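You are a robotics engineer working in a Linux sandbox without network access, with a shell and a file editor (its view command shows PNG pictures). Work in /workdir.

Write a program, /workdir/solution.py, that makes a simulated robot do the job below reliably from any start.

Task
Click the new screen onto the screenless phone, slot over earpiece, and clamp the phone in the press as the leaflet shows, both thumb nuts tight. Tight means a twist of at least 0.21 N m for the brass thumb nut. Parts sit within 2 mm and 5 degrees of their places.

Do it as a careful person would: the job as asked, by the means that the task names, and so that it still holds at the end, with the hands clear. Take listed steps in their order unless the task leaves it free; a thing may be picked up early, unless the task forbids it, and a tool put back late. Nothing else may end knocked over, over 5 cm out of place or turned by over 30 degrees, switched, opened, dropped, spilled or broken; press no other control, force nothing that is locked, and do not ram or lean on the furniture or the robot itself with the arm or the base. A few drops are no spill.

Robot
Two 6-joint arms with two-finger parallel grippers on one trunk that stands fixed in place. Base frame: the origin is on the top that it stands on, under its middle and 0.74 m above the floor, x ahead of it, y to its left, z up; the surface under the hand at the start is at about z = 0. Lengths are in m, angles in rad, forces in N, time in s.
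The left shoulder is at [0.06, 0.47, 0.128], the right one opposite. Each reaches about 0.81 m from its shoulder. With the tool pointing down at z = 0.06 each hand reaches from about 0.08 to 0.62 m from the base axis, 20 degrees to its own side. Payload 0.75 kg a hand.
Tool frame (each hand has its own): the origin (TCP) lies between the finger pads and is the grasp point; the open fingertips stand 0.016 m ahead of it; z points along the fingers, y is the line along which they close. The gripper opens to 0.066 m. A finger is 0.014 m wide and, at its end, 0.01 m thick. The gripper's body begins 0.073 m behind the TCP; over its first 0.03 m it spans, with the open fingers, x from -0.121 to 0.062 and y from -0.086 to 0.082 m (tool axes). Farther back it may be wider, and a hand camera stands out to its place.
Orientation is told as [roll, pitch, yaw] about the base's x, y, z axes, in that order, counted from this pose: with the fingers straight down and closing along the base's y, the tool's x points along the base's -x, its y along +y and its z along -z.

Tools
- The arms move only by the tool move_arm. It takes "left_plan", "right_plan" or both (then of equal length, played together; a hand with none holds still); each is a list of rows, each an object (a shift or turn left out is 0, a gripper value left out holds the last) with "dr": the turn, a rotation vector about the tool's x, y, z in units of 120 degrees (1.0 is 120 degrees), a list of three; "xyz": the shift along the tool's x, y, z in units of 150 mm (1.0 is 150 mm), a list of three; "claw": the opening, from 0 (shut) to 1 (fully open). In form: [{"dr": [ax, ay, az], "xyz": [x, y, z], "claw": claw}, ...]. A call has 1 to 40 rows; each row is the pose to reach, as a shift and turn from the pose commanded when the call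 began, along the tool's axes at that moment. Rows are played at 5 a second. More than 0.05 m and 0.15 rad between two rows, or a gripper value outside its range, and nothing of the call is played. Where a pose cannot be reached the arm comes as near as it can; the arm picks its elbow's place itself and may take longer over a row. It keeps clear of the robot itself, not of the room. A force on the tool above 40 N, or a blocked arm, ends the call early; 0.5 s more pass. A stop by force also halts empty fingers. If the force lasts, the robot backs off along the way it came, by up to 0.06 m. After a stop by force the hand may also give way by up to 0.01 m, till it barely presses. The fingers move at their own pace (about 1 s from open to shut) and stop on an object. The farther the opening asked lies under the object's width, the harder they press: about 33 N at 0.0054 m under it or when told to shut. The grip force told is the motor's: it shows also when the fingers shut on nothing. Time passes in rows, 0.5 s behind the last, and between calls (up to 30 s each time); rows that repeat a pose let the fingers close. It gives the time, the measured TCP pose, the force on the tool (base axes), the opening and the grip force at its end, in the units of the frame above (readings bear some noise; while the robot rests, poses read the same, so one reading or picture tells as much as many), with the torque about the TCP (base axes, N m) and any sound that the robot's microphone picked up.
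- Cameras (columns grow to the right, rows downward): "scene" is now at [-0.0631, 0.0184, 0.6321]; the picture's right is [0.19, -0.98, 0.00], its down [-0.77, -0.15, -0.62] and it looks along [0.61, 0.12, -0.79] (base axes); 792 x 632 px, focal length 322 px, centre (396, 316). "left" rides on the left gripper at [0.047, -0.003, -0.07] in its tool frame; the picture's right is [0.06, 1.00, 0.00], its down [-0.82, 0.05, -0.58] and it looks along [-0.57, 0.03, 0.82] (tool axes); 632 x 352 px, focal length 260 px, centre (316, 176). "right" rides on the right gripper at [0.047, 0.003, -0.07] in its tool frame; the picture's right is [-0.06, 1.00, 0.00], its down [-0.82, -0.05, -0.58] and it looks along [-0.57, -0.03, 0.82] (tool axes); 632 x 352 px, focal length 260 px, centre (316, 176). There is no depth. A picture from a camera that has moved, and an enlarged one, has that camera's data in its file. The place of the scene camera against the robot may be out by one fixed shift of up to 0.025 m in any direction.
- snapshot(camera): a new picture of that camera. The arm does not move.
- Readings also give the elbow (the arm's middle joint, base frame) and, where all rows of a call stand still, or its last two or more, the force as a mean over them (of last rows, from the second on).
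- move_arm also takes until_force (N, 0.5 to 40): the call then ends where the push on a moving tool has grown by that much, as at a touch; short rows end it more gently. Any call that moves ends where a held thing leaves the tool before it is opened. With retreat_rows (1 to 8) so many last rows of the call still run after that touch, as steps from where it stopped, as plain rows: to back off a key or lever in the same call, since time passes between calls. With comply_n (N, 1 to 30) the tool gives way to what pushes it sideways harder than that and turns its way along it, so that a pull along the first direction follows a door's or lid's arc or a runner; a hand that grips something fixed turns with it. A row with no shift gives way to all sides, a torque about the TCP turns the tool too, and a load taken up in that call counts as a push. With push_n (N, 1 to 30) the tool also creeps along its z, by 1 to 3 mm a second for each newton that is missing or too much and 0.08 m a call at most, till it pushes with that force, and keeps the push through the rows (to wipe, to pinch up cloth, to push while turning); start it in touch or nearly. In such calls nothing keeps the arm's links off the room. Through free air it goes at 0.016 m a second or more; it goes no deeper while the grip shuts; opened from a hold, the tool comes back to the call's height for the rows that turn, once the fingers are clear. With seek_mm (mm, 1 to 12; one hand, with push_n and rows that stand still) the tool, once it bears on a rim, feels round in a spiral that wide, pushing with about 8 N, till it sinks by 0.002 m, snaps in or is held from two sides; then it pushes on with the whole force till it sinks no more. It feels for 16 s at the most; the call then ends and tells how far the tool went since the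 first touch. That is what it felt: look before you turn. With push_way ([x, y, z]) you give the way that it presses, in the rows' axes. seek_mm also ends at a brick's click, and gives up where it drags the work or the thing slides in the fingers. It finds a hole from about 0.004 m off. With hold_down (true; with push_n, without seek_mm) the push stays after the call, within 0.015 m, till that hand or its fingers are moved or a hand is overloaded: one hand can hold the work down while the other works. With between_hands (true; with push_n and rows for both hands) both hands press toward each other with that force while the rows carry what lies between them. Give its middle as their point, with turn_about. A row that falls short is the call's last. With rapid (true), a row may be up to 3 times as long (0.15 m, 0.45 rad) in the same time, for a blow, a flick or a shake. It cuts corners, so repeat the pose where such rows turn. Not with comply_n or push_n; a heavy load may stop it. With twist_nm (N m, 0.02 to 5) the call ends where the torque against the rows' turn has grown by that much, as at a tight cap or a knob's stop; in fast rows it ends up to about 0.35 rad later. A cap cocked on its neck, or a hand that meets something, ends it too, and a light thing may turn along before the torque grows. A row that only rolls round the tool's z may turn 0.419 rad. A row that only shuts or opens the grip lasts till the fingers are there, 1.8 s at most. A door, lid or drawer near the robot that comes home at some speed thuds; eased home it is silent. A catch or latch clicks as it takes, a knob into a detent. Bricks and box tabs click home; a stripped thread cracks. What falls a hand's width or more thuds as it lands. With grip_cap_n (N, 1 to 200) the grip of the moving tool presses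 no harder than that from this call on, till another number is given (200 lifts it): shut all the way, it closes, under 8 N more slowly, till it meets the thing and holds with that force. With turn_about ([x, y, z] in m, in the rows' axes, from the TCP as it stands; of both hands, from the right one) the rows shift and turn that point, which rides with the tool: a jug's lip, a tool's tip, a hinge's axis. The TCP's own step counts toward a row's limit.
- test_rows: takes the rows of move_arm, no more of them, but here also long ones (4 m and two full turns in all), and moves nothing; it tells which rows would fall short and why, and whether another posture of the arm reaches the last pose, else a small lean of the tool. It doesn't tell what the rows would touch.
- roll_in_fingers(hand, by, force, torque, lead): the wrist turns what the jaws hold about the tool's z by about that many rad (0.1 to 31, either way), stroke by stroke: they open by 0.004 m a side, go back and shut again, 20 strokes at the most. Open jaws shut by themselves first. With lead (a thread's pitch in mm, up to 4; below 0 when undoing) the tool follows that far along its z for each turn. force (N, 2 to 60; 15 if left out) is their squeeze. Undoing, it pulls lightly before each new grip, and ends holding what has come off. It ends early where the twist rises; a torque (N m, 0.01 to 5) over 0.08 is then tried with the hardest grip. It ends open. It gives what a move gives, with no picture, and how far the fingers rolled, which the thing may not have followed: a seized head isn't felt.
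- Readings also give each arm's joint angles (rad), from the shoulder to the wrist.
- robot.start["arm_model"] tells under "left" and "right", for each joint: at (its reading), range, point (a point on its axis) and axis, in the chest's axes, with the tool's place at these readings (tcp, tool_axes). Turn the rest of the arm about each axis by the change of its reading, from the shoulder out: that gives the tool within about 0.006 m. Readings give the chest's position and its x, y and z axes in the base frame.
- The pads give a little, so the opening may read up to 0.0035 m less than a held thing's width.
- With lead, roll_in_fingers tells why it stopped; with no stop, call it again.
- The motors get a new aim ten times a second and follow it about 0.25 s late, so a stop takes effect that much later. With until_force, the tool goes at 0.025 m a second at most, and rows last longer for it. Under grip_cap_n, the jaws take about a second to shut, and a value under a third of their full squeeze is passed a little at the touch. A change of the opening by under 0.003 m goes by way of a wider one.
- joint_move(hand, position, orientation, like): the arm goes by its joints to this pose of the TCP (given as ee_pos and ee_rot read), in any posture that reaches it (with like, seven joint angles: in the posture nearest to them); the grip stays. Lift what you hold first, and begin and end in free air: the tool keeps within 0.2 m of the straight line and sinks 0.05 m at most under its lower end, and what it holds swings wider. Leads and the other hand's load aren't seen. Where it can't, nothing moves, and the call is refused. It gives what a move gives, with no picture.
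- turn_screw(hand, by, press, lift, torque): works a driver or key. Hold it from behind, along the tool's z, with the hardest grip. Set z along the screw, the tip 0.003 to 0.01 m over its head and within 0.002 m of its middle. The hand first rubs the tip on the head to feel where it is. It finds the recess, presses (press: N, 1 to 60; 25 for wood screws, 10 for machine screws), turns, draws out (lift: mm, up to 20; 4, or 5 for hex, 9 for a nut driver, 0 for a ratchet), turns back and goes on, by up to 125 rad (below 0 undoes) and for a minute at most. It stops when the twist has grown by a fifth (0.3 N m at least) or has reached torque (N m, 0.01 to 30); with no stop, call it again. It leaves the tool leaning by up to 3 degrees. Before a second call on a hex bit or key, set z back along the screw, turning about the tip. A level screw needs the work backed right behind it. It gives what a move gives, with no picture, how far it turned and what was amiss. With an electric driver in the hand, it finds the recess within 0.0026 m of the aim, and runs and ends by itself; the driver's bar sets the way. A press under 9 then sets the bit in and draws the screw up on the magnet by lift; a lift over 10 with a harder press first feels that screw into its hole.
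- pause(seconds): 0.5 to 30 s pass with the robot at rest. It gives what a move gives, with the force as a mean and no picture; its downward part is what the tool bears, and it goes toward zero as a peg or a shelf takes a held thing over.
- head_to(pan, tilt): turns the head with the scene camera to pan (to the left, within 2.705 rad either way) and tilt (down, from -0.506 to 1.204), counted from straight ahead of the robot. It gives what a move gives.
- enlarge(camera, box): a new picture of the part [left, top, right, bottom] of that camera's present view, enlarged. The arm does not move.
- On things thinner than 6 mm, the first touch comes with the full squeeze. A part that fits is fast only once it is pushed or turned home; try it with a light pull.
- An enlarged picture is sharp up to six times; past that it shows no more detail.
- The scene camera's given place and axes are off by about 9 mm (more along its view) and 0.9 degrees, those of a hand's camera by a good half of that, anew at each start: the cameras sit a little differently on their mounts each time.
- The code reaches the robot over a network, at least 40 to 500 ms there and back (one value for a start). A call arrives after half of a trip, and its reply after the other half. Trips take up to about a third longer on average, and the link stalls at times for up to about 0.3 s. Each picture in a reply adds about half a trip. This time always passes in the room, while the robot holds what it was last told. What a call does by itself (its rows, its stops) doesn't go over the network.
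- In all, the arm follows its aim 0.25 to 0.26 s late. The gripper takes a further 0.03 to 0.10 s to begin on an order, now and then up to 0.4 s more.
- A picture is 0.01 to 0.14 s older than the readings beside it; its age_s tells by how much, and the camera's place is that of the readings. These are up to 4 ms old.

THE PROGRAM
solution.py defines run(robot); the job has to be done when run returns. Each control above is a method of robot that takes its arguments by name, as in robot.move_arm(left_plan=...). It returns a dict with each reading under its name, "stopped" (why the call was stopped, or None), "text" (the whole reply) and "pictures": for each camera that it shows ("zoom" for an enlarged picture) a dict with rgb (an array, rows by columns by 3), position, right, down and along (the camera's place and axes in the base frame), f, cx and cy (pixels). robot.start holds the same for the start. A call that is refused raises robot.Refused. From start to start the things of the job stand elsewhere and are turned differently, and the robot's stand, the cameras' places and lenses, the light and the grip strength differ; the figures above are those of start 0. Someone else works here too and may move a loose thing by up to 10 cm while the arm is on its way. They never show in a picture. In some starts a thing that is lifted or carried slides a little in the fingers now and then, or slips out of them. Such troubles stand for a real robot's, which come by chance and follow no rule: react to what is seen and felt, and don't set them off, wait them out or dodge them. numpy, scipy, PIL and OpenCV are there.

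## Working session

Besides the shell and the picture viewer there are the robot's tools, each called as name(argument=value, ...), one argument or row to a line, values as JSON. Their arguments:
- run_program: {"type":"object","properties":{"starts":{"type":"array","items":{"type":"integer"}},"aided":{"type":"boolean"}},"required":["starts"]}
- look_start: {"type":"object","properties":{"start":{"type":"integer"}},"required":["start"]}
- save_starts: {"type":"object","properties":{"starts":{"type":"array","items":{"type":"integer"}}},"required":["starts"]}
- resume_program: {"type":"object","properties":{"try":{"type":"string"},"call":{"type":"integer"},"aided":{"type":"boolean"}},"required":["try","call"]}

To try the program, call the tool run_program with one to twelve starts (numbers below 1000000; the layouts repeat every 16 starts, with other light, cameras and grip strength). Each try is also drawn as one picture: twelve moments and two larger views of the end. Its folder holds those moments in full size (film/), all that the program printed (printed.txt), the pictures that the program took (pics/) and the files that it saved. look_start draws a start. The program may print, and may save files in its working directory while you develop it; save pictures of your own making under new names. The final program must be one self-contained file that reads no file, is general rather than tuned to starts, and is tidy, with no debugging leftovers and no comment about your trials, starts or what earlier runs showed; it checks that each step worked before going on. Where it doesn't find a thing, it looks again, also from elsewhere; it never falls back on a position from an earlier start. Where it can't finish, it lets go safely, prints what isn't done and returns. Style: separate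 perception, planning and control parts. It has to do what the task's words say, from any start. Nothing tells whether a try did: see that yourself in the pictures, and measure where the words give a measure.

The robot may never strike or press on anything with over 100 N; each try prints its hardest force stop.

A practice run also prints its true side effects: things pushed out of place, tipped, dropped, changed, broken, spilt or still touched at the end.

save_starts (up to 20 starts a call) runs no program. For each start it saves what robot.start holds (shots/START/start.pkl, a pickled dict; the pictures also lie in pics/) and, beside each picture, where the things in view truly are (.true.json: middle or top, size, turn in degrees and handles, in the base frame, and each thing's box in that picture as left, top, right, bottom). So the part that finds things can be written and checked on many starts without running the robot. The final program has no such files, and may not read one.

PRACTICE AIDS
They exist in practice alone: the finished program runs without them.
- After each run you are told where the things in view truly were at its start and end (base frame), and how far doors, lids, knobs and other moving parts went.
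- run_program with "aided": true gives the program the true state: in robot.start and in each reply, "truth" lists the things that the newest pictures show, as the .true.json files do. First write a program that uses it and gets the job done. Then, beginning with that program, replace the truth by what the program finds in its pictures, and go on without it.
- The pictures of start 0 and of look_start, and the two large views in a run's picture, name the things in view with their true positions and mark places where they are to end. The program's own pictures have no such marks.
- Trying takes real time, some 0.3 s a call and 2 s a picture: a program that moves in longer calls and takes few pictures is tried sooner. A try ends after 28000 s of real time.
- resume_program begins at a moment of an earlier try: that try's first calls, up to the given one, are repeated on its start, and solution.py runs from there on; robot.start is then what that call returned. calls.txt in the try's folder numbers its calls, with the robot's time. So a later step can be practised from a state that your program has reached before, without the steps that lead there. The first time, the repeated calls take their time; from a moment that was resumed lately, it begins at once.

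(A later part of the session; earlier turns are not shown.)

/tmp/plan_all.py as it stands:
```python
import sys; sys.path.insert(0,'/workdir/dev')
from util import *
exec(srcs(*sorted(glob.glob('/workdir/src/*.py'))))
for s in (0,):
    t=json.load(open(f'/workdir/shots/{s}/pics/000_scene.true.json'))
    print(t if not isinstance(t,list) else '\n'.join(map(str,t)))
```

```bash
cd /workdir; cat src/e_control.py
```

```text
# =============================================================================
# Control
# =============================================================================

DOWN = np.diag([-1.0, 1.0, -1.0, 1.0])
JOINTS = [0, 1, 3, 4, 5, 6]
WAIST, SHOULDER, ROLL = 0, 1, 5
TRAVEL_HEIGHT = 0.115


class Chain:
    """The kinematics of one arm."""

    def __init__(self, start, side):
        model, chest = start['arm_model'][side], np.array(start['chest position'])
        self.at = np.array(model['at'])[JOINTS]
        self.limits = np.array(model['range'])[JOINTS]
        self.points = np.array(model['point'])[JOINTS] + chest
        self.axes = np.array(model['axis'])[JOINTS]
        self.axes /= np.linalg.norm(self.axes, axis=1, keepdims=True)
        self.home = pose(model['tcp'] + chest, Rotation.from_matrix(np.array(model['tool_axes']).T).as_rotvec())
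        self.shoulder = self.points[SHOULDER]
        self.clockwise = -np.sign(self.axes[ROLL, 2])
        self.wrist = apply(inv(self.home), self.points[4])

    def forward(self, q):
        """The tool's pose and its Jacobian, in the tool's axes."""
        T, points, axes = np.eye(4), [], []
        for point, axis, angle in zip(self.points, self.axes, q - self.at):
            points.append(apply(T, point))
            axes.append(T[:3, :3] @ axis)
            turn = pose(turn=axis * angle)
            turn[:3, 3] = point - turn[:3, :3] @ point
            T = T @ turn
        T, axes = T @ self.home, np.array(axes)
        return T, np.vstack([(np.cross(axes, T[:3, 3] - points) @ T[:3, :3]).T, (axes @ T[:3, :3]).T])

    def pose(self, q):
        return self.forward(q)[0]

    def inverse(self, T, q=None):
        q = self.guess(T) if q is None else q.copy()
        for _ in range(30):
            now, J = self.forward(q)
            miss = between(now, T)
            if norm(miss) < 1e-6:
                break
            step = np.linalg.solve(J.T @ J + 1e-5 * np.eye(6), J.T @ miss)
            q += step * min(1, 0.4 / np.abs(step).max())
        return q

    def guess(self, T):
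        """The start posture, with the waist and the roll turned toward a pose."""
        (x0, y0), (x1, y1) = (self.points[4] - self.shoulder)[:2], (apply(T, self.wrist) - self.shoulder)[:2]
        swing = wrap(np.arctan2(y1, x1) - np.arctan2(y0, x0))
        q = self.at.copy()
        q[WAIST] += swing * np.sign(self.axes[WAIST, 2])
        q[ROLL] = wrap(q[ROLL] - self.clockwise * (yaw_of(T) - yaw_of(self.home) - swing))
        return q

    def stretch(self, T):
        """The distance from the shoulder to the wrist with the tool at a pose."""
        return norm(apply(T, self.wrist) - self.shoulder)

    def radius(self, q):
        return norm((self.pose(q)[:3, 3] - self.shoulder)[:2])


class HandError:
    """Learns how the true hand differs from its reading: by joint offsets, a shift, and a local rest."""

    OFFSETS = np.array([0.012, 0.012, 0.012, 0.025, 0.025, 0.04])
    LOCAL, OLD, NEW = spread(2, 2, 0.7, 0.7), spread(1.5, 1.5, 0.6, 0.6), spread(0.02, 0.02, 0.01, 0.01)

    def __init__(self, chain):
        self.chain = chain
        self.places, self.errors, self.weights = [], [], None

    def describe(self, q):
        T, J = self.chain.forward(q)
        return q, np.c_[J * self.OFFSETS, np.vstack([T[:3, :3].T * 5 * MM, np.zeros((3, 3))])]

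    def covariance(self, a, b):
        return a[1] @ b[1].T + np.exp(-(norm(a[0] - b[0]) / 0.5) ** 2) * np.diag(self.LOCAL ** 2)

    def learn(self, q, error):
        older = [k for k, place in enumerate(self.places) if norm(place[0] - q) > 0.06][-25:]
        self.places = [self.places[k] for k in older] + [self.describe(q)]
        self.errors = [self.errors[k] for k in older] + [error]
        K = np.block([[self.covariance(a, b) for b in self.places] for a in self.places])
        noise = np.concatenate([self.OLD] * len(older) + [self.NEW])
        self.weights = np.linalg.solve(K + np.diag(noise ** 2), np.concatenate(self.errors))

    def at(self, q):
        if not self.places:
            return np.zeros(6)
        here = self.describe(q)
        return np.hstack([self.covariance(here, place) for place in self.places]) @ self.weights


class Arm:
    """Moves one soft arm so that its true hand comes to the pose asked for.

    The joints sag, stick and then jump. Each aim therefore leads its joint by
    the friction, and fine moves are repeated until the readings are right.
    """

    JUMP = 0.002

    def __init__(self, robot, side, sounds):
        self.robot, self.side, self.sounds = robot, side, sounds
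        self.chain = Chain(robot.start, side)
        self.error = HandError(self.chain)
        self.hand = Body('hand', gripper_shape())
        self.blades = [Body('blade', blade_shape(k), parent=self.hand) for k in (-1, 1)]
        self.bulk = [self.hand] + self.blades
        self.q = np.array(robot.start[side + '_joint angles'])[JOINTS]
        self.reply = None
        self.read(robot.start)
        self.aim, self.bias, self.load = self.q.copy(), np.zeros(6), 0.0
        self.camera = Body('camera', parent=self.hand)
        self.camera.put(camera_pose(robot.start['pictures'][side]))
        self.mount = self.camera.local
        self.finger_views = []
        self.calibrate_camera(View(robot.start['pictures'][side], self.camera))
        self.parked = False

    # ----- readings -----

    def read(self, reply):
        if reply is not self.reply:
            self.sounds += re.findall('[a-z]+', reply.get('heard') or '')
        self.reply = reply
        turn = Rotation.from_euler('xyz', reply[self.side + '_ee_rot']).as_rotvec()
        self.q = self.chain.inverse(pose(reply[self.side + '_ee_pos'], turn) @ DOWN,
                                    np.array(reply[self.side + '_joint angles'])[JOINTS])
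        self.gap = reply[self.side + '_finger_gap']
        self.hand.local = self.true_pose(self.q)
        for k, blade in zip((-1, 1), self.blades):
            blade.local = pose((0, k * self.gap / 2, 0))

    def true_pose(self, q):
        return moved(self.chain.pose(q), self.error.at(q))

    def joints_for(self, T, near=None):
        q = self.chain.inverse(T, near)
        for _ in range(3):
            q = self.chain.inverse(T @ inv(moved(np.eye(4), self.error.at(q))), q)
        return q

    def learn(self):
        """Take the hand's present, measured pose as true."""
        self.error.learn(self.q, between(self.chain.pose(self.q), self.hand.world))

    def picture(self):
        return View(self.robot.snapshot(camera=self.side)['pictures'][self.side], self.camera)

    def calibrate_camera(self, view):
        """Find how the camera sits on the hand, from the fingers that it sees."""
        fingers = [Body('finger', finger_shape(k), blade.local, self.hand) for k, blade in zip((-1, 1), self.blades)]
        self.finger_views += [(view, finger) for finger in fingers]
        self.camera.local = self.mount
        Fit(self.finger_views, {self.camera: spread(4.5, 5, 0.35, 0.35)}, []).search((4, 2, 1)).refine()

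    # ----- moves -----

    def sag(self, q):
        T = self.chain.pose(q)
        outward = (T[:3, 3] - self.chain.shoulder)[:2]
        lean = T[:2, 2] @ outward / norm(outward)
        shoulder = (42 + 6.5 * self.load) * norm(outward) - 2.5
        return np.array([0, shoulder, 8.5 + 0.8 * self.load, 0, 8 * lean, 0]) * 1e-3 + self.bias

    def friction(self, q):
        return np.array([2.3, 3.5 + 23 * self.chain.radius(q), 7.5, 3.5, 4, 4]) * 1e-3

    def command(self, control, **arguments):
        try:
            self.read(control(**arguments))
        except self.robot.Refused as refusal:
            raise Trouble('the %s arm refused a move (%s)' % (self.side, refusal))

    def play(self, aims, claw=None, **options):
        """Send joint aims as rows. Tells whether they ran to their end; a stop is a trouble unless the options ask for one."""
        self.parked = False
        for k in range(0, len(aims), 40):
            origin, rows = self.chain.pose(self.aim), []
            for aim in aims[k:k + 40]:
                step = between(origin, self.chain.pose(aim))
                rows.append({'xyz': (step[:3] / 0.15).tolist(), 'dr': (step[3:] / (120 * DEG)).tolist()})
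            if claw is not None:
                rows[0]['claw'] = claw
            self.command(self.robot.move_arm, **{self.side + '_plan': rows}, **options)
            self.aim = aim
            stop = self.reply['stopped'] or ('out of reach' in self.reply['text'] and 'out of reach')
            if stop:
                self.rest()
                demand(options, 'the %s arm was %s' % (self.side, stop.split(';')[0]))
                return False
        return True

    def move_by_joints(self, aim):
        """Set the aim outright. Rows only shift it."""
        T = self.chain.pose(aim)
        self.command(self.robot.joint_move, hand=self.side, position=T[:3, 3].tolist(),
                     orientation=Rotation.from_matrix((T @ DOWN)[:3, :3]).as_euler('xyz').tolist(),
                     like=list(self.reply[self.side + '_joint angles']))
        self.aim = aim

    def rest(self):
        """After a stop, whose place is not told: aim so that the arm stays where it is."""
        self.aim = self.q.copy()
        self.move_by_joints(self.q - self.sag(self.q))

    def spaced(self, aims, stride):
        """The aims with others between them, so that no row is too long."""
        out, last = [], self.aim
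        for aim in aims:
            step = between(self.chain.pose(last), self.chain.pose(aim))
            count = int(max(norm(step[:3]) / stride, norm(step[3:]) / 0.12, np.abs(aim - last).max() / 0.12)) + 1
            out += [last + (aim - last) * (k + 1) / count for k in range(count)]
            last = aim
        return out

    def follow(self, way, stride, claw=None, rest=True, **options):
        """Go along joint readings. At the end the aim lets the joints rest, unless they are to push on."""
        aims, anchor, sense = [], self.q, np.zeros(6)
        for q in way:
            moves = np.abs(q - anchor) > 0.0012
            sense, anchor = np.where(moves, np.sign(q - anchor), sense), np.where(moves, q, anchor)
            aims.append(q - self.sag(q) + sense * self.friction(q))
        last = way[-1] - self.sag(way[-1]) if rest else aims[-1]
        self.play(self.spaced(aims, stride) + [aims[-1], last], claw, **options)

    def line(self, start, target, stride):
        """Joint readings along the straight way from a posture to a pose."""
        origin, way = self.true_pose(start), [start]
        step = between(origin, target)
        count = int(max(norm(step[:3]) / stride, norm(step[3:]) / 0.1)) + 1
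        for k in range(count):
            way.append(self.joints_for(moved(origin, step * (k + 1) / count), way[-1]))
        return way[1:]

    def go(self, *targets, stride=14 * MM, **options):
        """Go straight to each pose in turn."""
        way = [self.q]
        for target in targets:
            way += self.line(way[-1], target, stride)
        self.follow(way[1:], 30 * MM, **options)

    def travel(self, target, claw=None, lack=lambda T: TRAVEL_HEIGHT - T[2, 3]):
        """Up, across and clear of the mast, and down to a pose. lack(pose) tells how much higher the way must lie."""
        def lifted(T):
            return raised(T, max(lack(T), 0))

        up = self.line(self.q, lifted(self.hand.world), 10 * MM)
        top = self.joints_for(lifted(target))
        across = [up[-1]]
        for goal in (self.clear_of_mast(up[-1]), self.clear_of_mast(top), top):
            across += list(np.linspace(across[-1], goal, int(np.abs(goal - across[-1]).max() / 0.02) + 2)[1:])
        across = [self.joints_for(lifted(self.true_pose(q)), q) for q in self.thinned(across)]
        self.follow(self.thinned([self.q] + up) + across + self.line(top, target, 20 * MM), 45 * MM, claw)

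    def thinned(self, way):
        """The way after its first posture, with as few rows as a calm pace allows."""
        out = [way[0]]
        for q, after in zip(way[1:], way[2:]):
            step = between(self.chain.pose(out[-1]), self.chain.pose(after))
            if norm(step[:3]) > 32 * MM or norm(step[3:]) > 0.115:
                out.append(q)
        return out[1:] + [way[-1]]

    def clear_of_mast(self, q):
        q = q.copy()
        while norm(self.chain.pose(q)[:2, 3]) < 0.21:
            q[WAIST] -= 0.02
        return q

    def park(self):
        """Go out of the way, to where the arm hides nothing."""
        if not self.parked:
            place = pose((0.3, self.chain.shoulder[1], 0.22)) @ DOWN
            if self.hand.world[2, 3] < 0.2:
                self.travel(place)
            self.move_by_joints(self.chain.inverse(place))
            self.parked = True

    def nudge(self, miss):
        """Lessen miss(q), a vector in m, with the joints that promise most for their jumps."""
        now = miss(self.q)
        J = np.array([miss(self.q + 1e-3 * unit) - now for unit in np.eye(6)]).T / 1e-3
        options = []
        for chosen in list(product((False, True), repeat=6))[1:]:
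            step, part = np.zeros(6), J[:, chosen]
            step[list(chosen)] = -np.linalg.solve(part.T @ part + 4e-4 * np.eye(sum(chosen)), part.T @ now)
            if np.all(np.abs(step[list(chosen)]) > 0.0013):
                options.append((norm(now + J @ step) ** 2 + norm(part * self.JUMP) ** 2, step))
        if options:
            step = min(options, key=lambda option: option[0])[1]
            goal = self.q + step
            self.follow([goal], 30 * MM)
            self.bias += 0.2 * (step != 0) * np.clip(self.q - goal, -0.005, 0.005)

    def settle(self, miss, good, tries):
        """Nudge until good(miss) holds."""
        for _ in range(tries):
            if good(miss(self.q)):
                return True
            self.nudge(miss)
        return good(miss(self.q))

    def by_shoulder(self, q, height):
        """The posture that lies higher by the shoulder's turn alone."""
        return q - np.eye(6)[SHOULDER] * height / self.chain.radius(q)

    def sink(self, depth, **options):
        """Go down by the shoulder alone, while the other joints stick where they are."""
        self.follow([self.by_shoulder(self.q, -depth * k) for k in (0.3, 0.65, 1)], 30 * MM, **options)

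    def wipe(self, shift, force):
        """Press down on what is just below, and keep pressing along a level shift."""
        way = self.line(self.q, shifted(self.hand.world, shift), max(3.5 * MM, norm(shift) / 26))
        down = -self.chain.pose(self.aim)[2, :3]
        self.follow([self.q] * 9 + way, 30 * MM, push_n=force, push_way=down.tolist())
        self.rest()

    @property
    def wound(self):
        """How far the wrist is rolled from its middle, clockwise from above."""
        return self.chain.clockwise * self.q[ROLL]

    @property
    def roll_lag(self):
        """How far the wrist's roll trails its aim, clockwise from above."""
        return self.chain.clockwise * self.aim[ROLL] - self.wound

    def roll_to(self, angle, gap=None, **options):
        """Turn the hand about its own axis, after opening to a gap if one is given. Tells whether it got there."""
        turn = np.eye(6)[ROLL] * (self.chain.clockwise * angle - self.aim[ROLL])
        aims = list(np.linspace(self.aim, self.aim + turn, int(norm(turn) / 0.4) + 2))
        return self.play(aims if gap else aims[1:], gap and gap / FULL_GAP, **options)

    def grip(self, gap):
        """Open to a gap, or shut with 0."""
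        self.play([self.aim], claw=min(gap / FULL_GAP, 1.0))
```

```bash
cd /workdir; cat src/f_plan.py; cat dev/debug.py; cat dev/plan_all.py
```

```text
# =============================================================================
# Planning
# =============================================================================

Move = namedtuple('Move', 'cost arm source grasp goal scrapes', defaults=[False])

# Of each part in the press: how high its underside lies when it is seated and when it enters its guide,
# and how high the things under the fingertips stand. Then how far the fingertips should reach below its
# underside for a firm hold, how closely it must be lined up, and its weight (N).
Handling = namedtuple('Handling', 'seat entry ledge depth play weight')
HANDLING = {name: Handling(*np.array(sizes) * MM, weight) for name, sizes, weight in [
    ('mould', (14.0, 61.0, 14.0, 3.0, 1.0), 1.0), ('phone', (22.0, 26.0, 14.0, 4.5, 0.85), 0.8),
    ('screen', (28.5, 29.5, 28.7, 6.5, 0.6), 0.2), ('pad', (29.5, 61.0, 29.5, 3.5, 1.0), 1.1),
    ('plate', (37.5, 61.0, 37.5, 2.5, 1.0), 3.0), ('nut', (55.3, 61.0, 47.5, -2.0, 0.9), 0.7)]}
PLATE_TOP = 47.5 * MM
LONGEST_STRETCH, TABLE_FRONT = 0.59, 0.53
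TIP_CORNERS = FINGER_TIP + np.array([[-4.8, 0, 0], [4.8, 0, 0]]) * MM


def opening_for(part):
    return min(part.shape.width + 14 * MM, FULL_GAP)


def tool_over(yaw, lean, height, centre=FINGER_TIP):
    """The tool's pose with a point of it over the origin, and with the fingertips at a height."""
    turn = flat(0, 0, 0, yaw) @ DOWN @ pose(turn=(0, lean, 0))
    return shifted(turn, (*-apply(turn, centre)[:2], height - apply(turn, TIP_CORNERS)[:, 2].min()))


def grasp_pose(part, yaw, lean, along, depth):
    """The tool's pose in a part's axes. A nut is held on the wrist's own axis."""
    return shifted(tool_over(yaw, lean, -depth, FINGER_TIP * (part.shape.symmetry > 0, 1, 1)), (along, 0, 0))


def alike(part, T):
    """All poses in which a part lies just as it does at T."""
    return [T @ flat(0, 0, 0, yaw) for yaw in np.arange(0, 2 * np.pi - 0.01, part.shape.symmetry or 15 * DEG)]


def cloud(shape, spacing=7 * MM):
    """Points all over a shape's solids."""
    points = []
    for corners in shape.corners:
        for k, a in enumerate(corners):
            points += [np.linspace(a, b, int(norm(a - b) / spacing) + 2) for b in corners[:k]]
    return np.unique((np.vstack(points) / (3 * MM)).round(), axis=0) * 3 * MM


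def finger_sweep(part, margin):
    """Points on the fingers all along their way from open to shut on a part, in the tool's axes."""
    return np.array([(x, k * (gap / 2 + y), FINGER_TIP[2] - h)
                     for gap in np.linspace(part.shape.width, opening_for(part), 3) for k in (-1, 1)
                     for h in np.array([0, 8, 16, 28, 40]) * MM for y in (0.1 * h, 2.8 * MM + 0.45 * h + margin)
                     for x in np.linspace(TIP_CORNERS[0, 0] - 0.35 * h, TIP_CORNERS[1, 0] + 0.22 * h, 3)])


class Planner:
    """Chooses the arm and the grasp that take a part from where it is to where it belongs."""

    LEANS = np.array([0, 5, -5, 10, -10, 15, -15, 20, -20, 25, -25, 30, -30]) * DEG

    def __init__(self, bench, arms):
        self.bench, self.arms = bench, arms
        self.body_points = cloud(gripper_shape())

    def reach_cost(self, arm, T):
        stretch = arm.chain.stretch(raised(T, max(TRAVEL_HEIGHT - T[2, 3], 0)))
        roll = abs(arm.chain.guess(T)[ROLL])
        if stretch > LONGEST_STRETCH or roll > 2.8:
            return np.inf
        near_leaflet = apply(T, self.body_points[::20])[:, 0].max() - 0.5
        return 80 * max(stretch - 0.56, 0) + 0.3 * roll + 30 * max(near_leaflet, 0)

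    @staticmethod
    def joints_allow(arm, T):
        for target in (T, raised(T, max(TRAVEL_HEIGHT - T[2, 3], 0))):
            q = arm.chain.inverse(target)
            inside = np.all((q > arm.chain.limits[:, 0] + 0.08) & (q < arm.chain.limits[:, 1] - 0.08))
            if not inside or norm(between(arm.chain.pose(q), target)) > 1e-4:
                return False
        return True

    def crowding(self, part, T):
        """The cost of the gripper's body coming near the things other than a part."""
        room = self.bench.room(apply(T, self.body_points), [part])
        return max(6 - room / MM, 0) ** 2 / 5 if room > 0 else np.inf

    def moves(self, part, goals):
        """The possible moves with the firmest hold, the cheapest first, as far as reach can tell."""
        found = []
        alongs = {'phone': [0, 15, -15, 30, -30], 'screen': [0, 15, -15, 30, -30], 'nut': [0]}.get(part.name, [0, 12, -12])
        sources = alike(part, part.world)
        yaws = (0, np.pi) if part.shape.symmetry > np.pi else (0,)
        for arm, yaw, lean, along in product(self.arms, yaws, self.LEANS, alongs):
            grasp = grasp_pose(part, yaw, lean, along * MM, HANDLING[part.name].depth)
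            starts = sorted((self.reach_cost(arm, T @ grasp), k) for k, T in enumerate(sources))[:12]
            if starts[0][0] < np.inf:
                ends = sorted((self.reach_cost(arm, T @ grasp), k) for k, T in enumerate(goals))[:2]
                awkward = 0.08 * abs(lean) / DEG + 0.06 * abs(along)
                found += [Move(awkward + a + b, arm, sources[k], grasp, goals[j]) for a, k in starts for b, j in ends]
        return sorted((move for move in found if move.cost < np.inf), key=lambda move: move.cost)

    def fitted(self, part, move, sweeps):
        """The move with the fingertips no deeper than what lies under them allows. It is void if too little is held then."""
        points = [apply(move.source @ move.grasp, sweep) for sweep in sweeps]
        rise, wide_rise = ((self.bench.ground(p, [part]) - p[:, 2]).max() / move.source[2, 2] for p in points)
        if part.shape.top + HANDLING[part.name].depth - rise < min(0.7 * part.shape.top, 4.5 * MM):
            return move._replace(cost=np.inf)
        cost = move.cost + 0.1 * (max(rise, 0) + max(wide_rise, 0)) / MM
        return move._replace(grasp=raised(move.grasp, max(rise, 0)), cost=cost, scrapes=rise > -1.2 * MM)

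    def best(self, part, goals, avoid=()):
        """The best move that the joints allow and that leaves room for the fingers and the gripper, or None."""
        best, sweeps = Move(np.inf, *[None] * 4), [finger_sweep(part, margin * MM) for margin in (1.5, 6)]
        for move in self.moves(part, goals)[:400]:
            if move.cost >= best.cost:
                break
            move = self.fitted(part, move, sweeps)
            start, end = move.source @ move.grasp, move.goal @ move.grasp
            if move.cost < best.cost and self.joints_allow(move.arm, start) and self.joints_allow(move.arm, end):
                cost = move.cost + self.crowding(part, start) + self.crowding(part, end)
                cost += 1.5 * sum(norm(between(start, tried) * (1, 1, 1, 0.05, 0.05, 0.05)) < 6 * MM for tried in avoid)
                if cost < best.cost:
                    best = move._replace(cost=cost)
        return best if best.cost < np.inf else None

    def ways_out(self, part, without):
        """Level shifts, the shortest first, that take a part past everything to flat ground with room for the fingers."""
        sole, lengths = apply(part.world, part.shape.sole(1.5 * MM)), np.arange(1, 41) * 5 * MM
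        strips = [(x * MM, k * (part.shape.width / 2 + y * MM), 0) for x in (-20, 0, 20) for y in (10, 20) for k in (-1, 1)]
        berth = apply(level_over(part, 0), np.vstack([part.shape.sole(-4 * MM), strips]))
        highest = np.maximum(sole[:, 2], self.bench.ground(sole, without)) + 1 * MM
        found = []
        for angle in yaw_of(part.world) + np.arange(24) * 15 * DEG:
            shifts = lengths[:, None] * (np.cos(angle), np.sin(angle), 0)
            under, round_about = (self.bench.ground((points + shifts[:, None]).reshape(-1, 3), without).reshape(len(shifts), -1)
                                  for points in (sole, berth))
            passes = np.logical_and.accumulate((under <= highest).all(axis=1) & (berth[:, 0].max() + shifts[:, 0] < TABLE_FRONT))
            ends = (np.ptp(round_about, axis=1) < 0.5 * MM) & (round_about.max(axis=1) < 5 * MM) & (lengths > 18 * MM)
            found += list(shifts[passes & ends][:1])
        return sorted(found, key=norm)

    def drag(self, part, goals):
        """The arm, the tool's pose and the shift that drag a part free, pushing no nut aside if possible. Or None."""
        lying = part.local
        starts = self.approaches(flat(*apply(lying, (0, 0, part.shape.top)), yaw_of(lying)))
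        for without in ([part], [part] + [nut for nut in self.bench.nuts if nut not in self.bench.stack]):
            options = []
            for shift in self.ways_out(part, without)[:10]:
                hands = [(arm, T) for arm, T in starts
                         if self.reach_cost(arm, shifted(T, shift)) < np.inf and self.joints_allow(arm, shifted(T, shift))]
                if hands and len(options) < 4:
                    part.local = shifted(level_over(part, 3 * MM), shift)
                    move = self.best(part, goals)
                    part.local = lying
                    options.append((25 * norm(shift) + (8 if move is None else move.cost), *hands[0], shift))
            if options:
                return min(options, key=lambda option: option[0])[1:]
        return None

    def relay(self, part, goals):
        """A move to a bare spot of the table that lies nearer to both arms, or None."""
        spots = [flat(x, y, 0, yaw) for x in np.arange(0.12, 0.25, 0.02) for y in np.arange(-0.2, 0.21, 0.04)
                 for yaw in ((np.pi / 2, np.pi / 3, 2 * np.pi / 3) if part.shape.symmetry else (0,))]
        spots.sort(key=lambda T: norm(T[:2, 3] - (0.16, 0.3 * goals[0][1, 3])))
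        for spot in [T for T in spots if self.bench.is_bare(T, part.shape)][:4]:
            move = self.best(part, alike(part, spot))
            if move is not None:
                return move
        return None

    def approaches(self, spot, centre=FINGER_TIP):
        """Arms and tool poses with the fingertips at a level pose, the easiest first."""
        options = []
        for arm, yaw, lean in product(self.arms, np.arange(0, 360, 30) * DEG, self.LEANS):
            T = spot @ tool_over(yaw, lean, 0, centre)
            options.append((self.reach_cost(arm, T) + 0.08 * abs(lean) / DEG + 1.2 * abs(np.sin(yaw)), arm, T))
        options = sorted((option for option in options if option[0] < np.inf), key=lambda option: option[0])[:16]
        options = [(cost + self.crowding(None, T), arm, T) for cost, arm, T in options if self.joints_allow(arm, T)]
        return [option[1:] for option in sorted(options, key=lambda option: option[0]) if option[0] < np.inf]

    def touch(self, part, x, y):
        """The arm and the tool's pose with which shut fingers press on a point of a part's top."""
        options = self.approaches(flat(*apply(part.world, (x, y, part.shape.top)), yaw_of(part.world)))
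        demand(options, 'the %s is out of reach' % part.name)
        return options[0]

    def lookouts(self, x, y):
        """Arms and tool poses, from two sides at most, from which a hand's camera looks down on a spot."""
        options = self.approaches(flat(x, y, 0.15, 0), centre=(-0.05, 0, 0.16))
        return options[:1] + [option for option in options if option[1][:3, 0] @ options[0][1][:3, 0] < 0.6][:1]

    def turner(self, nut):
        """The arm that reaches a nut best with an upright hand, and that hand's pose in mid-stroke."""
        T = flat(*nut.world[:2, 3], PLATE_TOP, 0) @ grasp_pose(nut, 0, 0, 0, -6.5 * MM)
        arm = min(self.arms, key=lambda arm: arm.chain.stretch(T))
        return arm, T @ pose(turn=(0, 0, -arm.chain.clockwise * arm.chain.guess(T)[ROLL]))




# ---- development only ----
import pickle as _pickle, time as _time, os as _os, traceback as _tb, sys as _sys
np.set_printoptions(precision=2, suppress=True, linewidth=200)
_n = {'calls': 0, 'pic': 0, 't0': _time.time()}
_log = []
def _say(*a):
    print('[%3d %4.0fs]' % (_n['calls'], _time.time() - _n['t0']), *a, flush=True)
def _p(T):
    r = Rotation.from_matrix(T[:3, :3]).as_euler('xyz', degrees=True)
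    return '(%.1f %.1f %.1f | %.1f %.1f %.1f)' % (*(T[:3, 3] * 1e3), *r)
def _d(v):
    return '(%.2f %.2f %.2f | %.2f %.2f %.2f)' % (*(v[:3] * 1e3), *(v[3:] / DEG))
class _Robot:
    def __init__(s, r): s._r = r; s.start = r.start; s.Refused = r.Refused
    def __getattr__(s, k):
        if k.startswith('_'): raise AttributeError(k)
        f = getattr(s._r, k)
        def g(**kw):
            out = f(**kw); _n['calls'] += 1
            t = out.get('text', '')
            extra = [l for l in t.split('\n') if not l.startswith(('clock', 'left_', 'right_', 'chest', 'head pan', 'left joints allow', 'right joints allow', 'stops so far'))]
            if out.get('stopped') or out.get('heard') or (k not in ('snapshot', 'enlarge') and any(extra)): _say('   ', k, 'stopped:', out.get('stopped'), extra)
            return out
        return g
def _draw(fit, tag):
    views = []
    for v, _ in fit.pairs:
        if v not in views: views.append(v)
    ims = []
    for v in views:
        im = cv2.resize(np.clip(v.rgb[:, :, ::-1], 0, 255).astype(np.uint8), None, fx=1.5, fy=1.5, interpolation=cv2.INTER_CUBIC)
        for s in fit.sights:
            if s.view is v:
                good = (s.trust > 0) & (np.abs(s.misses()) < np.maximum(0.9, 0.35 * s.per_mm))
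                for p, g in zip(s.pixels, good):
                    q = (p + 0.5) * 1.5 - 0.5
                    cv2.circle(im, (int(q[0] * 16), int(q[1] * 16)), 16, (255, 255, 0) if g else (255, 0, 255), -1, cv2.LINE_AA, 4)
        ims.append(im)
    w = max(i.shape[1] for i in ims)
    cv2.imwrite('fit_%03d_%s.jpg' % (_n['calls'], tag), np.vstack([np.pad(i, ((0, 0), (0, w - i.shape[1]), (0, 0))) for i in ims]), [1, 88])
_last = {}
def _wrap(cls, name, after=None, before=None):
    f = getattr(cls, name)
    def g(self, *a, **k):
        b = before(self, *a, **k) if before else None
        out = f(self, *a, **k)
        if after: after(self, out, b, *a, **k)
        return out
    setattr(cls, name, g)
_wrap(Fit, 'refine', lambda s, o, b, *a, **k: _last.update(fit=s))
def _agree(fit):
    return ' '.join('%s%s:%.2f/%d' % ('c.' if s.view.camera.parent else 'f.', s.body.name, s.agreement(), len(s.edges)) for s in fit.sights if len(s.edges) >= 8)
def _sight_before(s, arm, *a, **k):
    part = a[0] if a else None
    return arm.hand.world.copy(), (part.local.copy() if part else None)
def _sight_after(tag):
    def f(s, out, b, arm, *a, **k):
        fit = _last['fit']; _draw(fit, tag); part = a[0] if a else None
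        _say(tag, part.name if part else '', out, k, 'hand moved', _d(between(b[0], arm.hand.world)), 'err', _d(arm.error.at(arm.q)))
        _say('      ', _agree(fit))
        if tag == 'nut': _say('       nut in press', _p(inv(s.press.world) @ part.world), 'moved', _d(between(b[1], part.local)))
        if tag == 'stack':
            _say('       part moved', _d(between(b[1], part.local)), 'in press', _p(inv(s.press.world) @ part.world), 'in hand', _p(DOWN @ inv(arm.hand.world) @ part.world))
            far = [v for v, _ in fit.pairs if v.camera is s.scene]; close = [v for v, _ in fit.pairs if v.camera is not s.scene]
            if far and out and False:
                T0 = part.world.copy(); f2 = Fit([(far[0], part)] + [(far[0], x) for x in s.stack if x is not part], {part: spread(20, 20, 5, 5 if part.shape.symmetry else .01), s.scene: spread(5, 5, 1, 1)}, s.blockers()).refine((1, .8, .5, .5))
                _say('       scene-only shift (base)', (part.world - T0)[:3, 3] * 1e3, 'rot', between(T0, part.world)[3:] / DEG); f2.undo()
        if tag == 'part':
            _say('       tip in part', apply(inv(part.world) @ arm.hand.world, FINGER_TIP) * 1e3)
    return f
_wrap(Bench, 'sight_part', _sight_after('part'), _sight_before)
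_wrap(Bench, 'sight_stack', _sight_after('stack'), _sight_before)
_wrap(Bench, 'sight_nut', _sight_after('nut'), _sight_before)
_wrap(Bench, 'align_with_arm', _sight_after('align'), _sight_before)
_wrap(Bench, 'find', lambda s, o, b, part, *a, **k: (_draw(_last['fit'], 'find') if o is not None else 0, _say('find', part.name, o is not None, _p(part.world), _agree(_last['fit']))))
_wrap(Bench, 'survey', lambda s, o, b: [_say('  ', x.name, _p(x.world)) for x in s.known])
def _played(s, out, b, aims, claw=None, **k):
    _log.append((s.side, _n['calls'], _sys._getframe(2).f_code.co_name, np.array(aims), s.q.copy(), s.bias.copy(), s.reply[s.side + '_force']))
    _say('   ', s.side[0], '/'.join(_sys._getframe(i).f_code.co_name for i in (2, 3, 4) if _sys._getframe(i).f_code.co_name not in ('g', 'follow')), len(aims), 'rows; at', _p(s.hand.world @ DOWN), 'lag', np.round((s.q - s.aim - s.sag(s.q)) * 1e3, 1), 'F', s.reply[s.side + '_force'], 'Tz', s.reply[s.side + '_torque'][2], 'gap %.1f' % (s.gap * 1e3))
_wrap(Arm, 'play', _played)
_wrap(Planner, 'best', lambda s, o, b, part, *a, **k: _say('plan', part.name, None if o is None else (round(o.cost, 2), o.arm.side, 'grasp', _p(o.grasp @ DOWN), 'goal', _p(o.goal))))
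_wrap(Turner, 'twist', lambda s, o, b, arm: _say('      twist %.2f wound %.3f lag %.3f Tz %.2f' % (o, arm.wound, arm.roll_lag, arm.reply[arm.side + '_torque'][2])))
_wrap(Turner, 'turn_on', lambda s, o, b, nut, *a, **k: _say('TURN', s.bench.nuts.index(nut), a, '%.2f' % o, 'z %.2f' % (nut.world[2, 3] * 1e3)))
def _save(job, k):
    robots = [(o, o.robot) for o in [job, job.bench] + job.arms]
    for o, _ in robots: o.robot = None
    keep = job.bench.overview._maps; job.bench.overview._maps = {}
    for a in job.arms:
        a.reply = {x: y for x, y in a.reply.items() if x != 'pictures'}
        for v, _ in a.finger_views: v._maps = {}
    class P(_pickle.Pickler):
        def reducer_override(s, o):
            if isinstance(o, type) and o.__name__ in globals() and globals()[o.__name__] is o and o.__module__ == Job.__module__: return eval, (o.__name__,)
            return NotImplemented
    with open('state_%d.pkl' % k, 'wb') as f: P(f).dump(job)
    for o, r in robots: o.robot = r
    _say('=== saved state', k, 'at call', _n['calls'])
def _load(path, robot):
    class U(_pickle.Unpickler):
        def find_class(s, m, n):
            if n == 'eval': return lambda x: globals()[x]
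            return super().find_class(m, n)
    job = U(open(path, 'rb')).load()
    for o in [job, job.bench] + job.arms: o.robot = robot
    return job
def run(robot):
    robot = _Robot(robot); first = 0
    if RESUME:
        job = _load('/workdir/runs/%s/state_%d.pkl' % RESUME[:2], robot); first = RESUME[1]; _n['calls'] = RESUME[2]
        job.planner = Planner(job.bench, job.arms)
        if not hasattr(job, 'sounds'):
            job.sounds = ['snap']
            for a in job.arms: a.sounds = job.sounds; a.load = 0.0; a.hand.shape = gripper_shape()
            for n in job.bench.nuts: n.shape = nut_shape()
        for a in job.arms: a.chain.clockwise = -np.sign(a.chain.axes[ROLL, 2])
        job.handler = Handler(job.arms, job.bench, job.planner)
        job.turner = Turner(job.bench, job.planner, job.handler)
    else:
        job = Job(robot)
        for a in job.arms: _say(a.side, 'mount', _d(between(a.mount, a.camera.local)))
    try:
        if 'experiment' in globals(): first = experiment(job)
        if first is None: return
        for k, (name, step) in enumerate(job.steps()):
            if k < first or k > LAST: continue
            _say('=== step', k, name); step(); _save(job, k + 1)
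        if LAST > 50: job.withdraw()
    except Trouble:
        print(_tb.format_exc()); job.withdraw()
    except Exception:
        print(_tb.format_exc())
    finally:
        print('SOUNDS', job.sounds, 'calls', _n['calls'], 'real %.0f' % (_time.time() - _n['t0']))
        _pickle.dump(_log, open('log.pkl', 'wb'))
import sys; sys.path.insert(0,'/workdir/dev')
from util import *
import time
exec(srcs(*sorted(glob.glob('/workdir/src/*.py'))))
PRESS={}
class R: pass
class FakeArm:
    def __init__(s,start,side): s.side=side; s.chain=Chain(start,side); s.bulk=[]
names={'green phone mould':'mould','screenless pink phone':'phone','black press pad':'pad','red pressure plate':'plate','new white screen':'screen'}
for s in map(int,sys.argv[1:]):
    start=pickle.load(open(f'/workdir/shots/{s}/start.pkl','rb'))
    r=R(); r.start=start
    arms=[FakeArm(start,x) for x in ('left','right')]
    b=Bench(r,arms)
    best=(0,None)
    for _,T in candidates(b.overview,b.press.shape,0,b.PRESS_AREA,4):
        b.press.local=T
        f=Fit([(b.overview,b.press)],{b.press:spread(12,1,0.8,4)},[]).search((6,3,1.5)).refine()
        best=max(best,(f.agreement(),b.press.local),key=lambda x:x[0])
    P=flat(*best[1][:2,3],0,np.pi/2); b.press.local=P; b.known=[b.press]
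    k=0
    for t in json.load(open(f'/workdir/shots/{s}/pics/000_scene.true.json'))['things']:
        if t['name'] in names: p=getattr(b,names[t['name']])
        elif 'nut' in t['name']: p=b.nuts[k]; k+=1
        else: continue
        p.local=flat(t['centre'][0],t['centre'][1],t['centre'][2]-t['size'][2]/2,t['yaw']*DEG); b.known.append(p)
    pl=Planner(b,arms); out=[]
    for p,z in ((b.mould,14),(b.phone,22),(b.screen,28),(b.pad,30),(b.plate,38),(b.nuts[0],0),(b.nuts[1],0)):
        if p not in b.known: out.append(p.name+' unseen'); continue
        if p.name=='nut':
            res=[pl.best(p,alike(p,P@pose((j*STUD_X,0,0.056)))) for j in (1,-1)]
        else: res=[pl.best(p,alike(p,flat(*P[:2,3],z*MM,-np.pi/2)))]
        def d(m):
            if m is None: return 'NONE'
            return '%s%.1f/l%d/a%d/d%.1f'%(m.arm.side[0],m.cost,round(np.degrees(np.arccos(min(1,-m.grasp[2,2])))),round(apply(m.grasp,FINGER_TIP)[0]*1e3),-apply(m.grasp,TIP_CORNERS)[:,2].min()*1e3)
        out.append(p.name+' '+','.join(map(d,res)))
        if p.name!='nut': b.known.remove(p)
    print(s,'press %.3f %.3f (%.2f)'%(*P[:2,3],best[0]),' | '.join(out),flush=True)
```

```bash
cd /workdir; sed -n 1,300p src/g_job.py
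```

```text
# =============================================================================
# The job
# =============================================================================

def offset_from(seat, part):
    """How a part lies against the nearest of the poses that are as good as its seat."""
    return min((between(T, part.world) for T in alike(part, seat)), key=lambda off: abs(off[5]))


def is_near(part, seat):
    off = offset_from(seat, part)
    return norm(off[:2]) < 10 * MM and norm(off[3:]) < 15 * DEG


def sits(part, seat):
    off = offset_from(seat, part)
    level = norm(off[3:5]) < (2 if part.shape.symmetry else 8) * DEG
    return level and norm(off[:2]) < 1.6 * MM and off[2] < 2 * MM and (abs(off[5]) < 3 * DEG or not part.shape.symmetry)


class Handler:
    """Picks parts up and puts them down, with one arm at a time."""

    ATTEMPTS = 16
    CARRY_HEIGHT = 48 * MM
    SPOTS = [(0.3, 0.3), (0.3, -0.3), (0.14, 0.2), (0.14, -0.2), (0.44, 0.16), (0.44, -0.16), (0.24, 0.0),
             (0.44, 0.44), (0.44, -0.44), (0.0, 0.24), (0.0, -0.24)]

    def __init__(self, arms, bench, planner):
        self.arms, self.bench, self.planner = arms, bench, planner

    def make_room_for(self, arm):
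        for other in self.arms:
            if other is not arm:
                other.park()

    def locate(self, part):
        """Find a part anew: with the arms out of the way, else from above where it was last, else all over the bench."""
        bench = self.bench
        self.make_room_for(None)
        bench.new_overview()
        if bench.find(part, fallen=True):
            return
        for x, y in [part.world[:2, 3]] + self.SPOTS:
            for arm, place in self.planner.lookouts(x, y):
                self.make_room_for(arm)
                arm.travel(place, claw=1.0)
                if bench.find(part, arm.picture(), (x - 0.13, x + 0.13, y - 0.13, y + 0.13), fallen=True):
                    return
        raise Trouble('the %s is not to be seen' % part.name)

    # ----- picking up -----

    def look_at_loose(self, arm, part, wide):
        demand(self.bench.sight_part(arm, part, wide), 'the %s is not where it was' % part.name)

    def pick(self, part, move):
        arm = move.arm
        part.local = move.source
        over = part.shape.top - apply(move.grasp, TIP_CORNERS)[:, 2].min() + 7 * MM
        along = 0.3 if part.shape.symmetry else 1.0

        def target(height):
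            return part.world @ raised(move.grasp, height)

        def bring_to(height, sideways, upward, tries):
            def miss(q):
                T = inv(part.world) @ arm.true_pose(q)
                shift = apply(T, FINGER_TIP) - apply(raised(move.grasp, height), FINGER_TIP)
                return np.r_[shift * (along, 1, sideways / upward), between(move.grasp, T)[3:] * (0.11, 0.04, 0.04)]
            arm.settle(miss, lambda m: np.abs(m).max() < sideways, tries)

        self.make_room_for(arm)
        arm.travel(raised(target(0), 60 * MM), claw=opening_for(part) / FULL_GAP)
        self.look_at_loose(arm, part, wide=True)
        arm.go(target(over))
        self.look_at_loose(arm, part, wide=False)
        bring_to(over, max((opening_for(part) - part.shape.width) / 2 - 2.2 * MM, 1.3 * MM) / 1.5, 4 * MM, 5)
        last = 1.5 * MM * move.scrapes
        arm.go(target(last), stride=5 * MM)
        demand((arm.hand.world - target(last))[2, 3] < 4.5 * MM, 'the fingers find no room beside the %s' % part.name)
        bring_to(last, 1.8 * MM, (1.5 if move.scrapes else 1) * MM, 3)
        if move.scrapes:
            arm.sink((arm.hand.world - target(0))[2, 3] + 2 * MM, rest=False)
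        arm.grip(0)
        demand(self.holds(arm, part), 'the fingers missed the %s' % part.name)
        part.attach(arm.hand)
        arm.load = HANDLING[part.name].weight

    @staticmethod
    def holds(arm, part):
        return -5 * MM < arm.gap - part.shape.width < 2 * MM

    @staticmethod
    def overhang(part):
        """How far the fingertips reach below a held part."""
        return -apply(inv(part.local), TIP_CORNERS)[:, 2].min()

    def carry(self, arm, part, place):
        """Take a held part to a pose: low over the bench, and above the studs."""
        points = np.vstack([apply(part.local, cloud(part.shape, 15 * MM)), FINGER_TIP])

        def lack(T):
            x, y, z = apply(inv(self.bench.press.world) @ T, points).T
            away = np.hypot(np.maximum(np.abs(x) - STUD_X, 0), y)
            return (np.clip(STUD_TOP + 50 * MM - away, self.CARRY_HEIGHT, STUD_TOP + 14 * MM) - z).max()

        arm.travel(place @ inv(part.local), lack=lack)

    # ----- putting down -----

    def look_at_held(self, arm, part, wide=False):
        demand(self.holds(arm, part), 'the %s slipped' % part.name)
        demand(self.bench.sight_stack(arm, part, wide), 'the %s is not to be seen in the hand' % part.name)

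    def look_at_placed(self, arm, part, wide=False):
        demand(self.bench.sight_stack(arm, part, wide), 'the %s is not to be seen in the press' % part.name)

    def bring_over(self, arm, part, entry):
        """Bring a held part over its place in the press. Unless it comes from there, the first look is from beside."""
        def hand(height, beside=0.0):
            return shifted(entry(), (beside, 0, height)) @ inv(part.local)

        if norm(between(entry(), part.world) * (1, 1, 0, 0.05, 0.05, 0.05)) < 15 * MM:
            arm.go(raised(arm.hand.world, max(entry()[2, 3] - part.world[2, 3], 0) + 8 * MM))
            self.look_at_held(arm, part, wide=True)
            arm.go(hand(4 * MM))
        else:
            self.carry(arm, part, shifted(entry(), (45 * MM, 0, STUD_TOP + 15 * MM - entry()[2, 3])))
            self.look_at_held(arm, part, wide=True)
            arm.go(hand(11 * MM, 45 * MM), hand(11 * MM), hand(4 * MM))

    def line_up(self, arm, part, entry):
        """Hold the part a little above its entry, so that sinking by the shoulder brings it there."""
        ends = np.array([[-0.42, 0, 0], [0.42, 0, 0]]) * part.shape.length * (part.shape.symmetry > 0)

        def miss(q):
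            held = arm.true_pose(q) @ part.local
            above = held[2, 3] - entry()[2, 3]
            off = apply(arm.true_pose(arm.by_shoulder(q, -above)) @ part.local, ends) - apply(entry(), ends)
            return np.r_[off[:, :2].ravel(), 0.3 * (above - 4 * MM), 0.03 * held[:2, 2]]

        def within(share):
            return lambda m: max(norm(m[:2]), norm(m[2:4]), *np.abs(m[4:])) < share * HANDLING[part.name].play

        for lap in range(4):
            arm.settle(miss, within(1.0 if lap else 1.3), 6)
            self.look_at_held(arm, part)
            if within(1.15 + 0.1 * lap)(miss(arm.q)):
                return
        demand(within(2)(miss(arm.q)), 'the %s does not line up' % part.name)

    def enter(self, arm, part, entry, end):
        """Start a held part into its guide, if it has one, on its way down to the pose end()."""
        ends = [[-0.42 * part.shape.length, 0, 0], [0.42 * part.shape.length, 0, 0]]
        for _ in range(3):
            self.line_up(arm, part, entry)
            for most in (12 * MM, 5 * MM):
                arm.sink(min(part.world[2, 3] - end()[2, 3] + 0.5 * MM, most))
                if (entry() - end())[2, 3] < 3 * MM:
                    return
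                self.look_at_held(arm, part)
                if apply(part.world, ends)[:, 2].max() < entry()[2, 3] - 1.5 * MM:
                    return
            arm.go(raised(entry(), 4 * MM) @ inv(part.local))
        raise Trouble('the %s does not go in' % part.name)

    def slide_down(self, arm, part, end):
        """Lower a part along its guide. Where it binds, set it straight and go on."""
        def miss(q):
            off = between(end(), arm.true_pose(q) @ part.local)
            return np.r_[off[:2], 0.05 * off[3:]]

        for attempt in range(4):
            if part.world[2, 3] < end()[2, 3] + 2.5 * MM:
                return
            if attempt:
                arm.follow([arm.q], 30 * MM)
                self.look_at_held(arm, part)
                arm.settle(miss, lambda m: np.abs(m).max() < 0.6 * MM, 3)
            arm.go(raised(end(), -0.5 * MM) @ inv(part.local), stride=6 * MM)

    @staticmethod
    def let_go(arm, part):
        part.attach(None)
        arm.grip(arm.gap + 7 * MM)
        arm.load = 0.0
        arm.go(raised(arm.hand.world, 35 * MM))

    def place(self, arm, part, seat):
        """Put a held part in the press, as far down as the fingertips can follow it."""
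        sizes = HANDLING[part.name]

        def no_lower_than(height):
            return raised(seat(), max(height, sizes.ledge + 1 * MM + self.overhang(part)) - sizes.seat)

        entry, end = partial(no_lower_than, sizes.entry), partial(no_lower_than, sizes.seat)
        self.bring_over(arm, part, entry)
        self.enter(arm, part, entry, end)
        self.slide_down(arm, part, end)
        self.let_go(arm, part)
        part.local = raised(part.local, max(sizes.seat - part.world[2, 3], -10 * MM))
        self.look_at_placed(arm, part)

    def set_down(self, arm, part, place):
        """Lay a held part on the bench."""
        place = raised(place, max(self.overhang(part) - place[2, 3], -2 * MM))
        self.carry(arm, part, raised(place, 15 * MM))
        arm.go(place @ inv(part.local), stride=4 * MM)
        self.let_go(arm, part)

    def back_out(self, part, source):
        """After a trouble: put the part back if it is still held, and leave the hands empty."""
        for arm in self.arms:
            if part.rides_on(arm.hand) and arm.gap > 10 * MM:
                try:
                    self.set_down(arm, part, source)
                except Trouble as trouble:
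                    print('While putting the %s back: %s.' % (part.name, trouble))
        self.bench.forget(part)
        for arm in self.arms:
            arm.load = 0.0
            if not arm.parked:
                arm.grip(max(opening_for(part), arm.gap))

    # ----- pressing -----

    def press_on(self, part, along, done=lambda: False):
        """Press on a part in the press with shut fingers, harder and harder until done() holds."""
        arm, T = self.planner.touch(part, along, 0)
        self.make_room_for(arm)
        arm.travel(raised(T, 15 * MM), claw=0.0)
        self.look_at_placed(arm, part)
        arm.go(raised(T, 3 * MM))
        arm.settle(lambda q: (arm.true_pose(q) - T)[:2, 3], lambda m: norm(m) < 3 * MM, 2)
        for depth in (10 * MM, 13 * MM):
            arm.sink(depth, rest=False)
            if done():
                break
        arm.go(raised(T, 30 * MM))
        self.look_at_placed(arm, part)

    def press_home(self, part, seat):
        """Press on the higher end of a slab that hangs on the studs. Tells whether the part sits then."""
        for _ in range(2 if part.shape.length > 2 * STUD_X else 0):
            if sits(part, seat) or norm((part.world - seat)[:2, 3]) > 3 * MM or part.world[2, 3] > STUD_TOP - 5 * MM:
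                break
            self.press_on(part, 45 * MM * np.clip(part.world[2, 0] / (2 * DEG), -1, 1))
        return sits(part, seat)

    # ----- parts that have gone astray -----

    def inspect(self, part, seat):
        """Take a close look at a part that has been found anew."""
        arm, T = self.planner.touch(part, 0, 0)
        self.make_room_for(arm)
        arm.travel(raised(T, 40 * MM), claw=opening_for(part) / FULL_GAP)
        seen = self.bench.sight_fallen(arm, part)
        demand(seen or not is_near(part, seat), 'the %s is not to be seen in the press' % part.name)

    def drag(self, part, arm, T, shift):
        """Drag a part by pressing on its middle with shut fingers."""
        self.make_room_for(arm)
        arm.travel(raised(T, 25 * MM), claw=0.0)
        arm.go(raised(T, 3 * MM + 10 * MM * tilt_of(part.world)))
        arm.wipe(shift * (1 + 12 * MM / norm(shift)), 2.5 + HANDLING[part.name].weight)
        arm.go(raised(arm.hand.world, 30 * MM))

    # ----- whole moves -----

    def attempt(self, part, seat, missed):
        """One try at bringing a part to its seat, or into a state from which it gets there. Tells whether it sits."""
        goals = alike(part, seat())
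        move = self.planner.best(part, goals, avoid=missed)
        hard = move is None or len(missed) >= (1 if tilt_of(part.world) > 2 * DEG else 2)
        drag = self.planner.drag(part, goals) if hard and part.shape.symmetry and not self.lies_well(part, move) else None
        if drag is not None:
            missed.clear()
            self.drag(part, *drag)
        elif move is not None:
            missed.append(move.source @ move.grasp)
            self.pick(part, move)
            missed.clear()
            turn = inv(seat()) @ move.goal
            self.place(move.arm, part, lambda: seat() @ turn)
            return self.press_home(part, seat())
        else:
            move = self.planner.relay(part, goals)
            demand(move is not None, 'the %s is out of reach' % part.name)
            self.pick(part, move)
            self.set_down(move.arm, part, move.goal)
        self.bench.forget(part)
        return False

    def lies_well(self, part, move):
        """Whether a part can be taken as it lies, though no arm reaches both it and its seat."""
        return move is None and self.planner.best(part, [part.world]) is not None and tilt_of(part.world) < 2 * DEG

    def install(self, part, seat):
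        """Bring a part to the pose seat(). After a trouble, begin again from wherever it has got to."""
```

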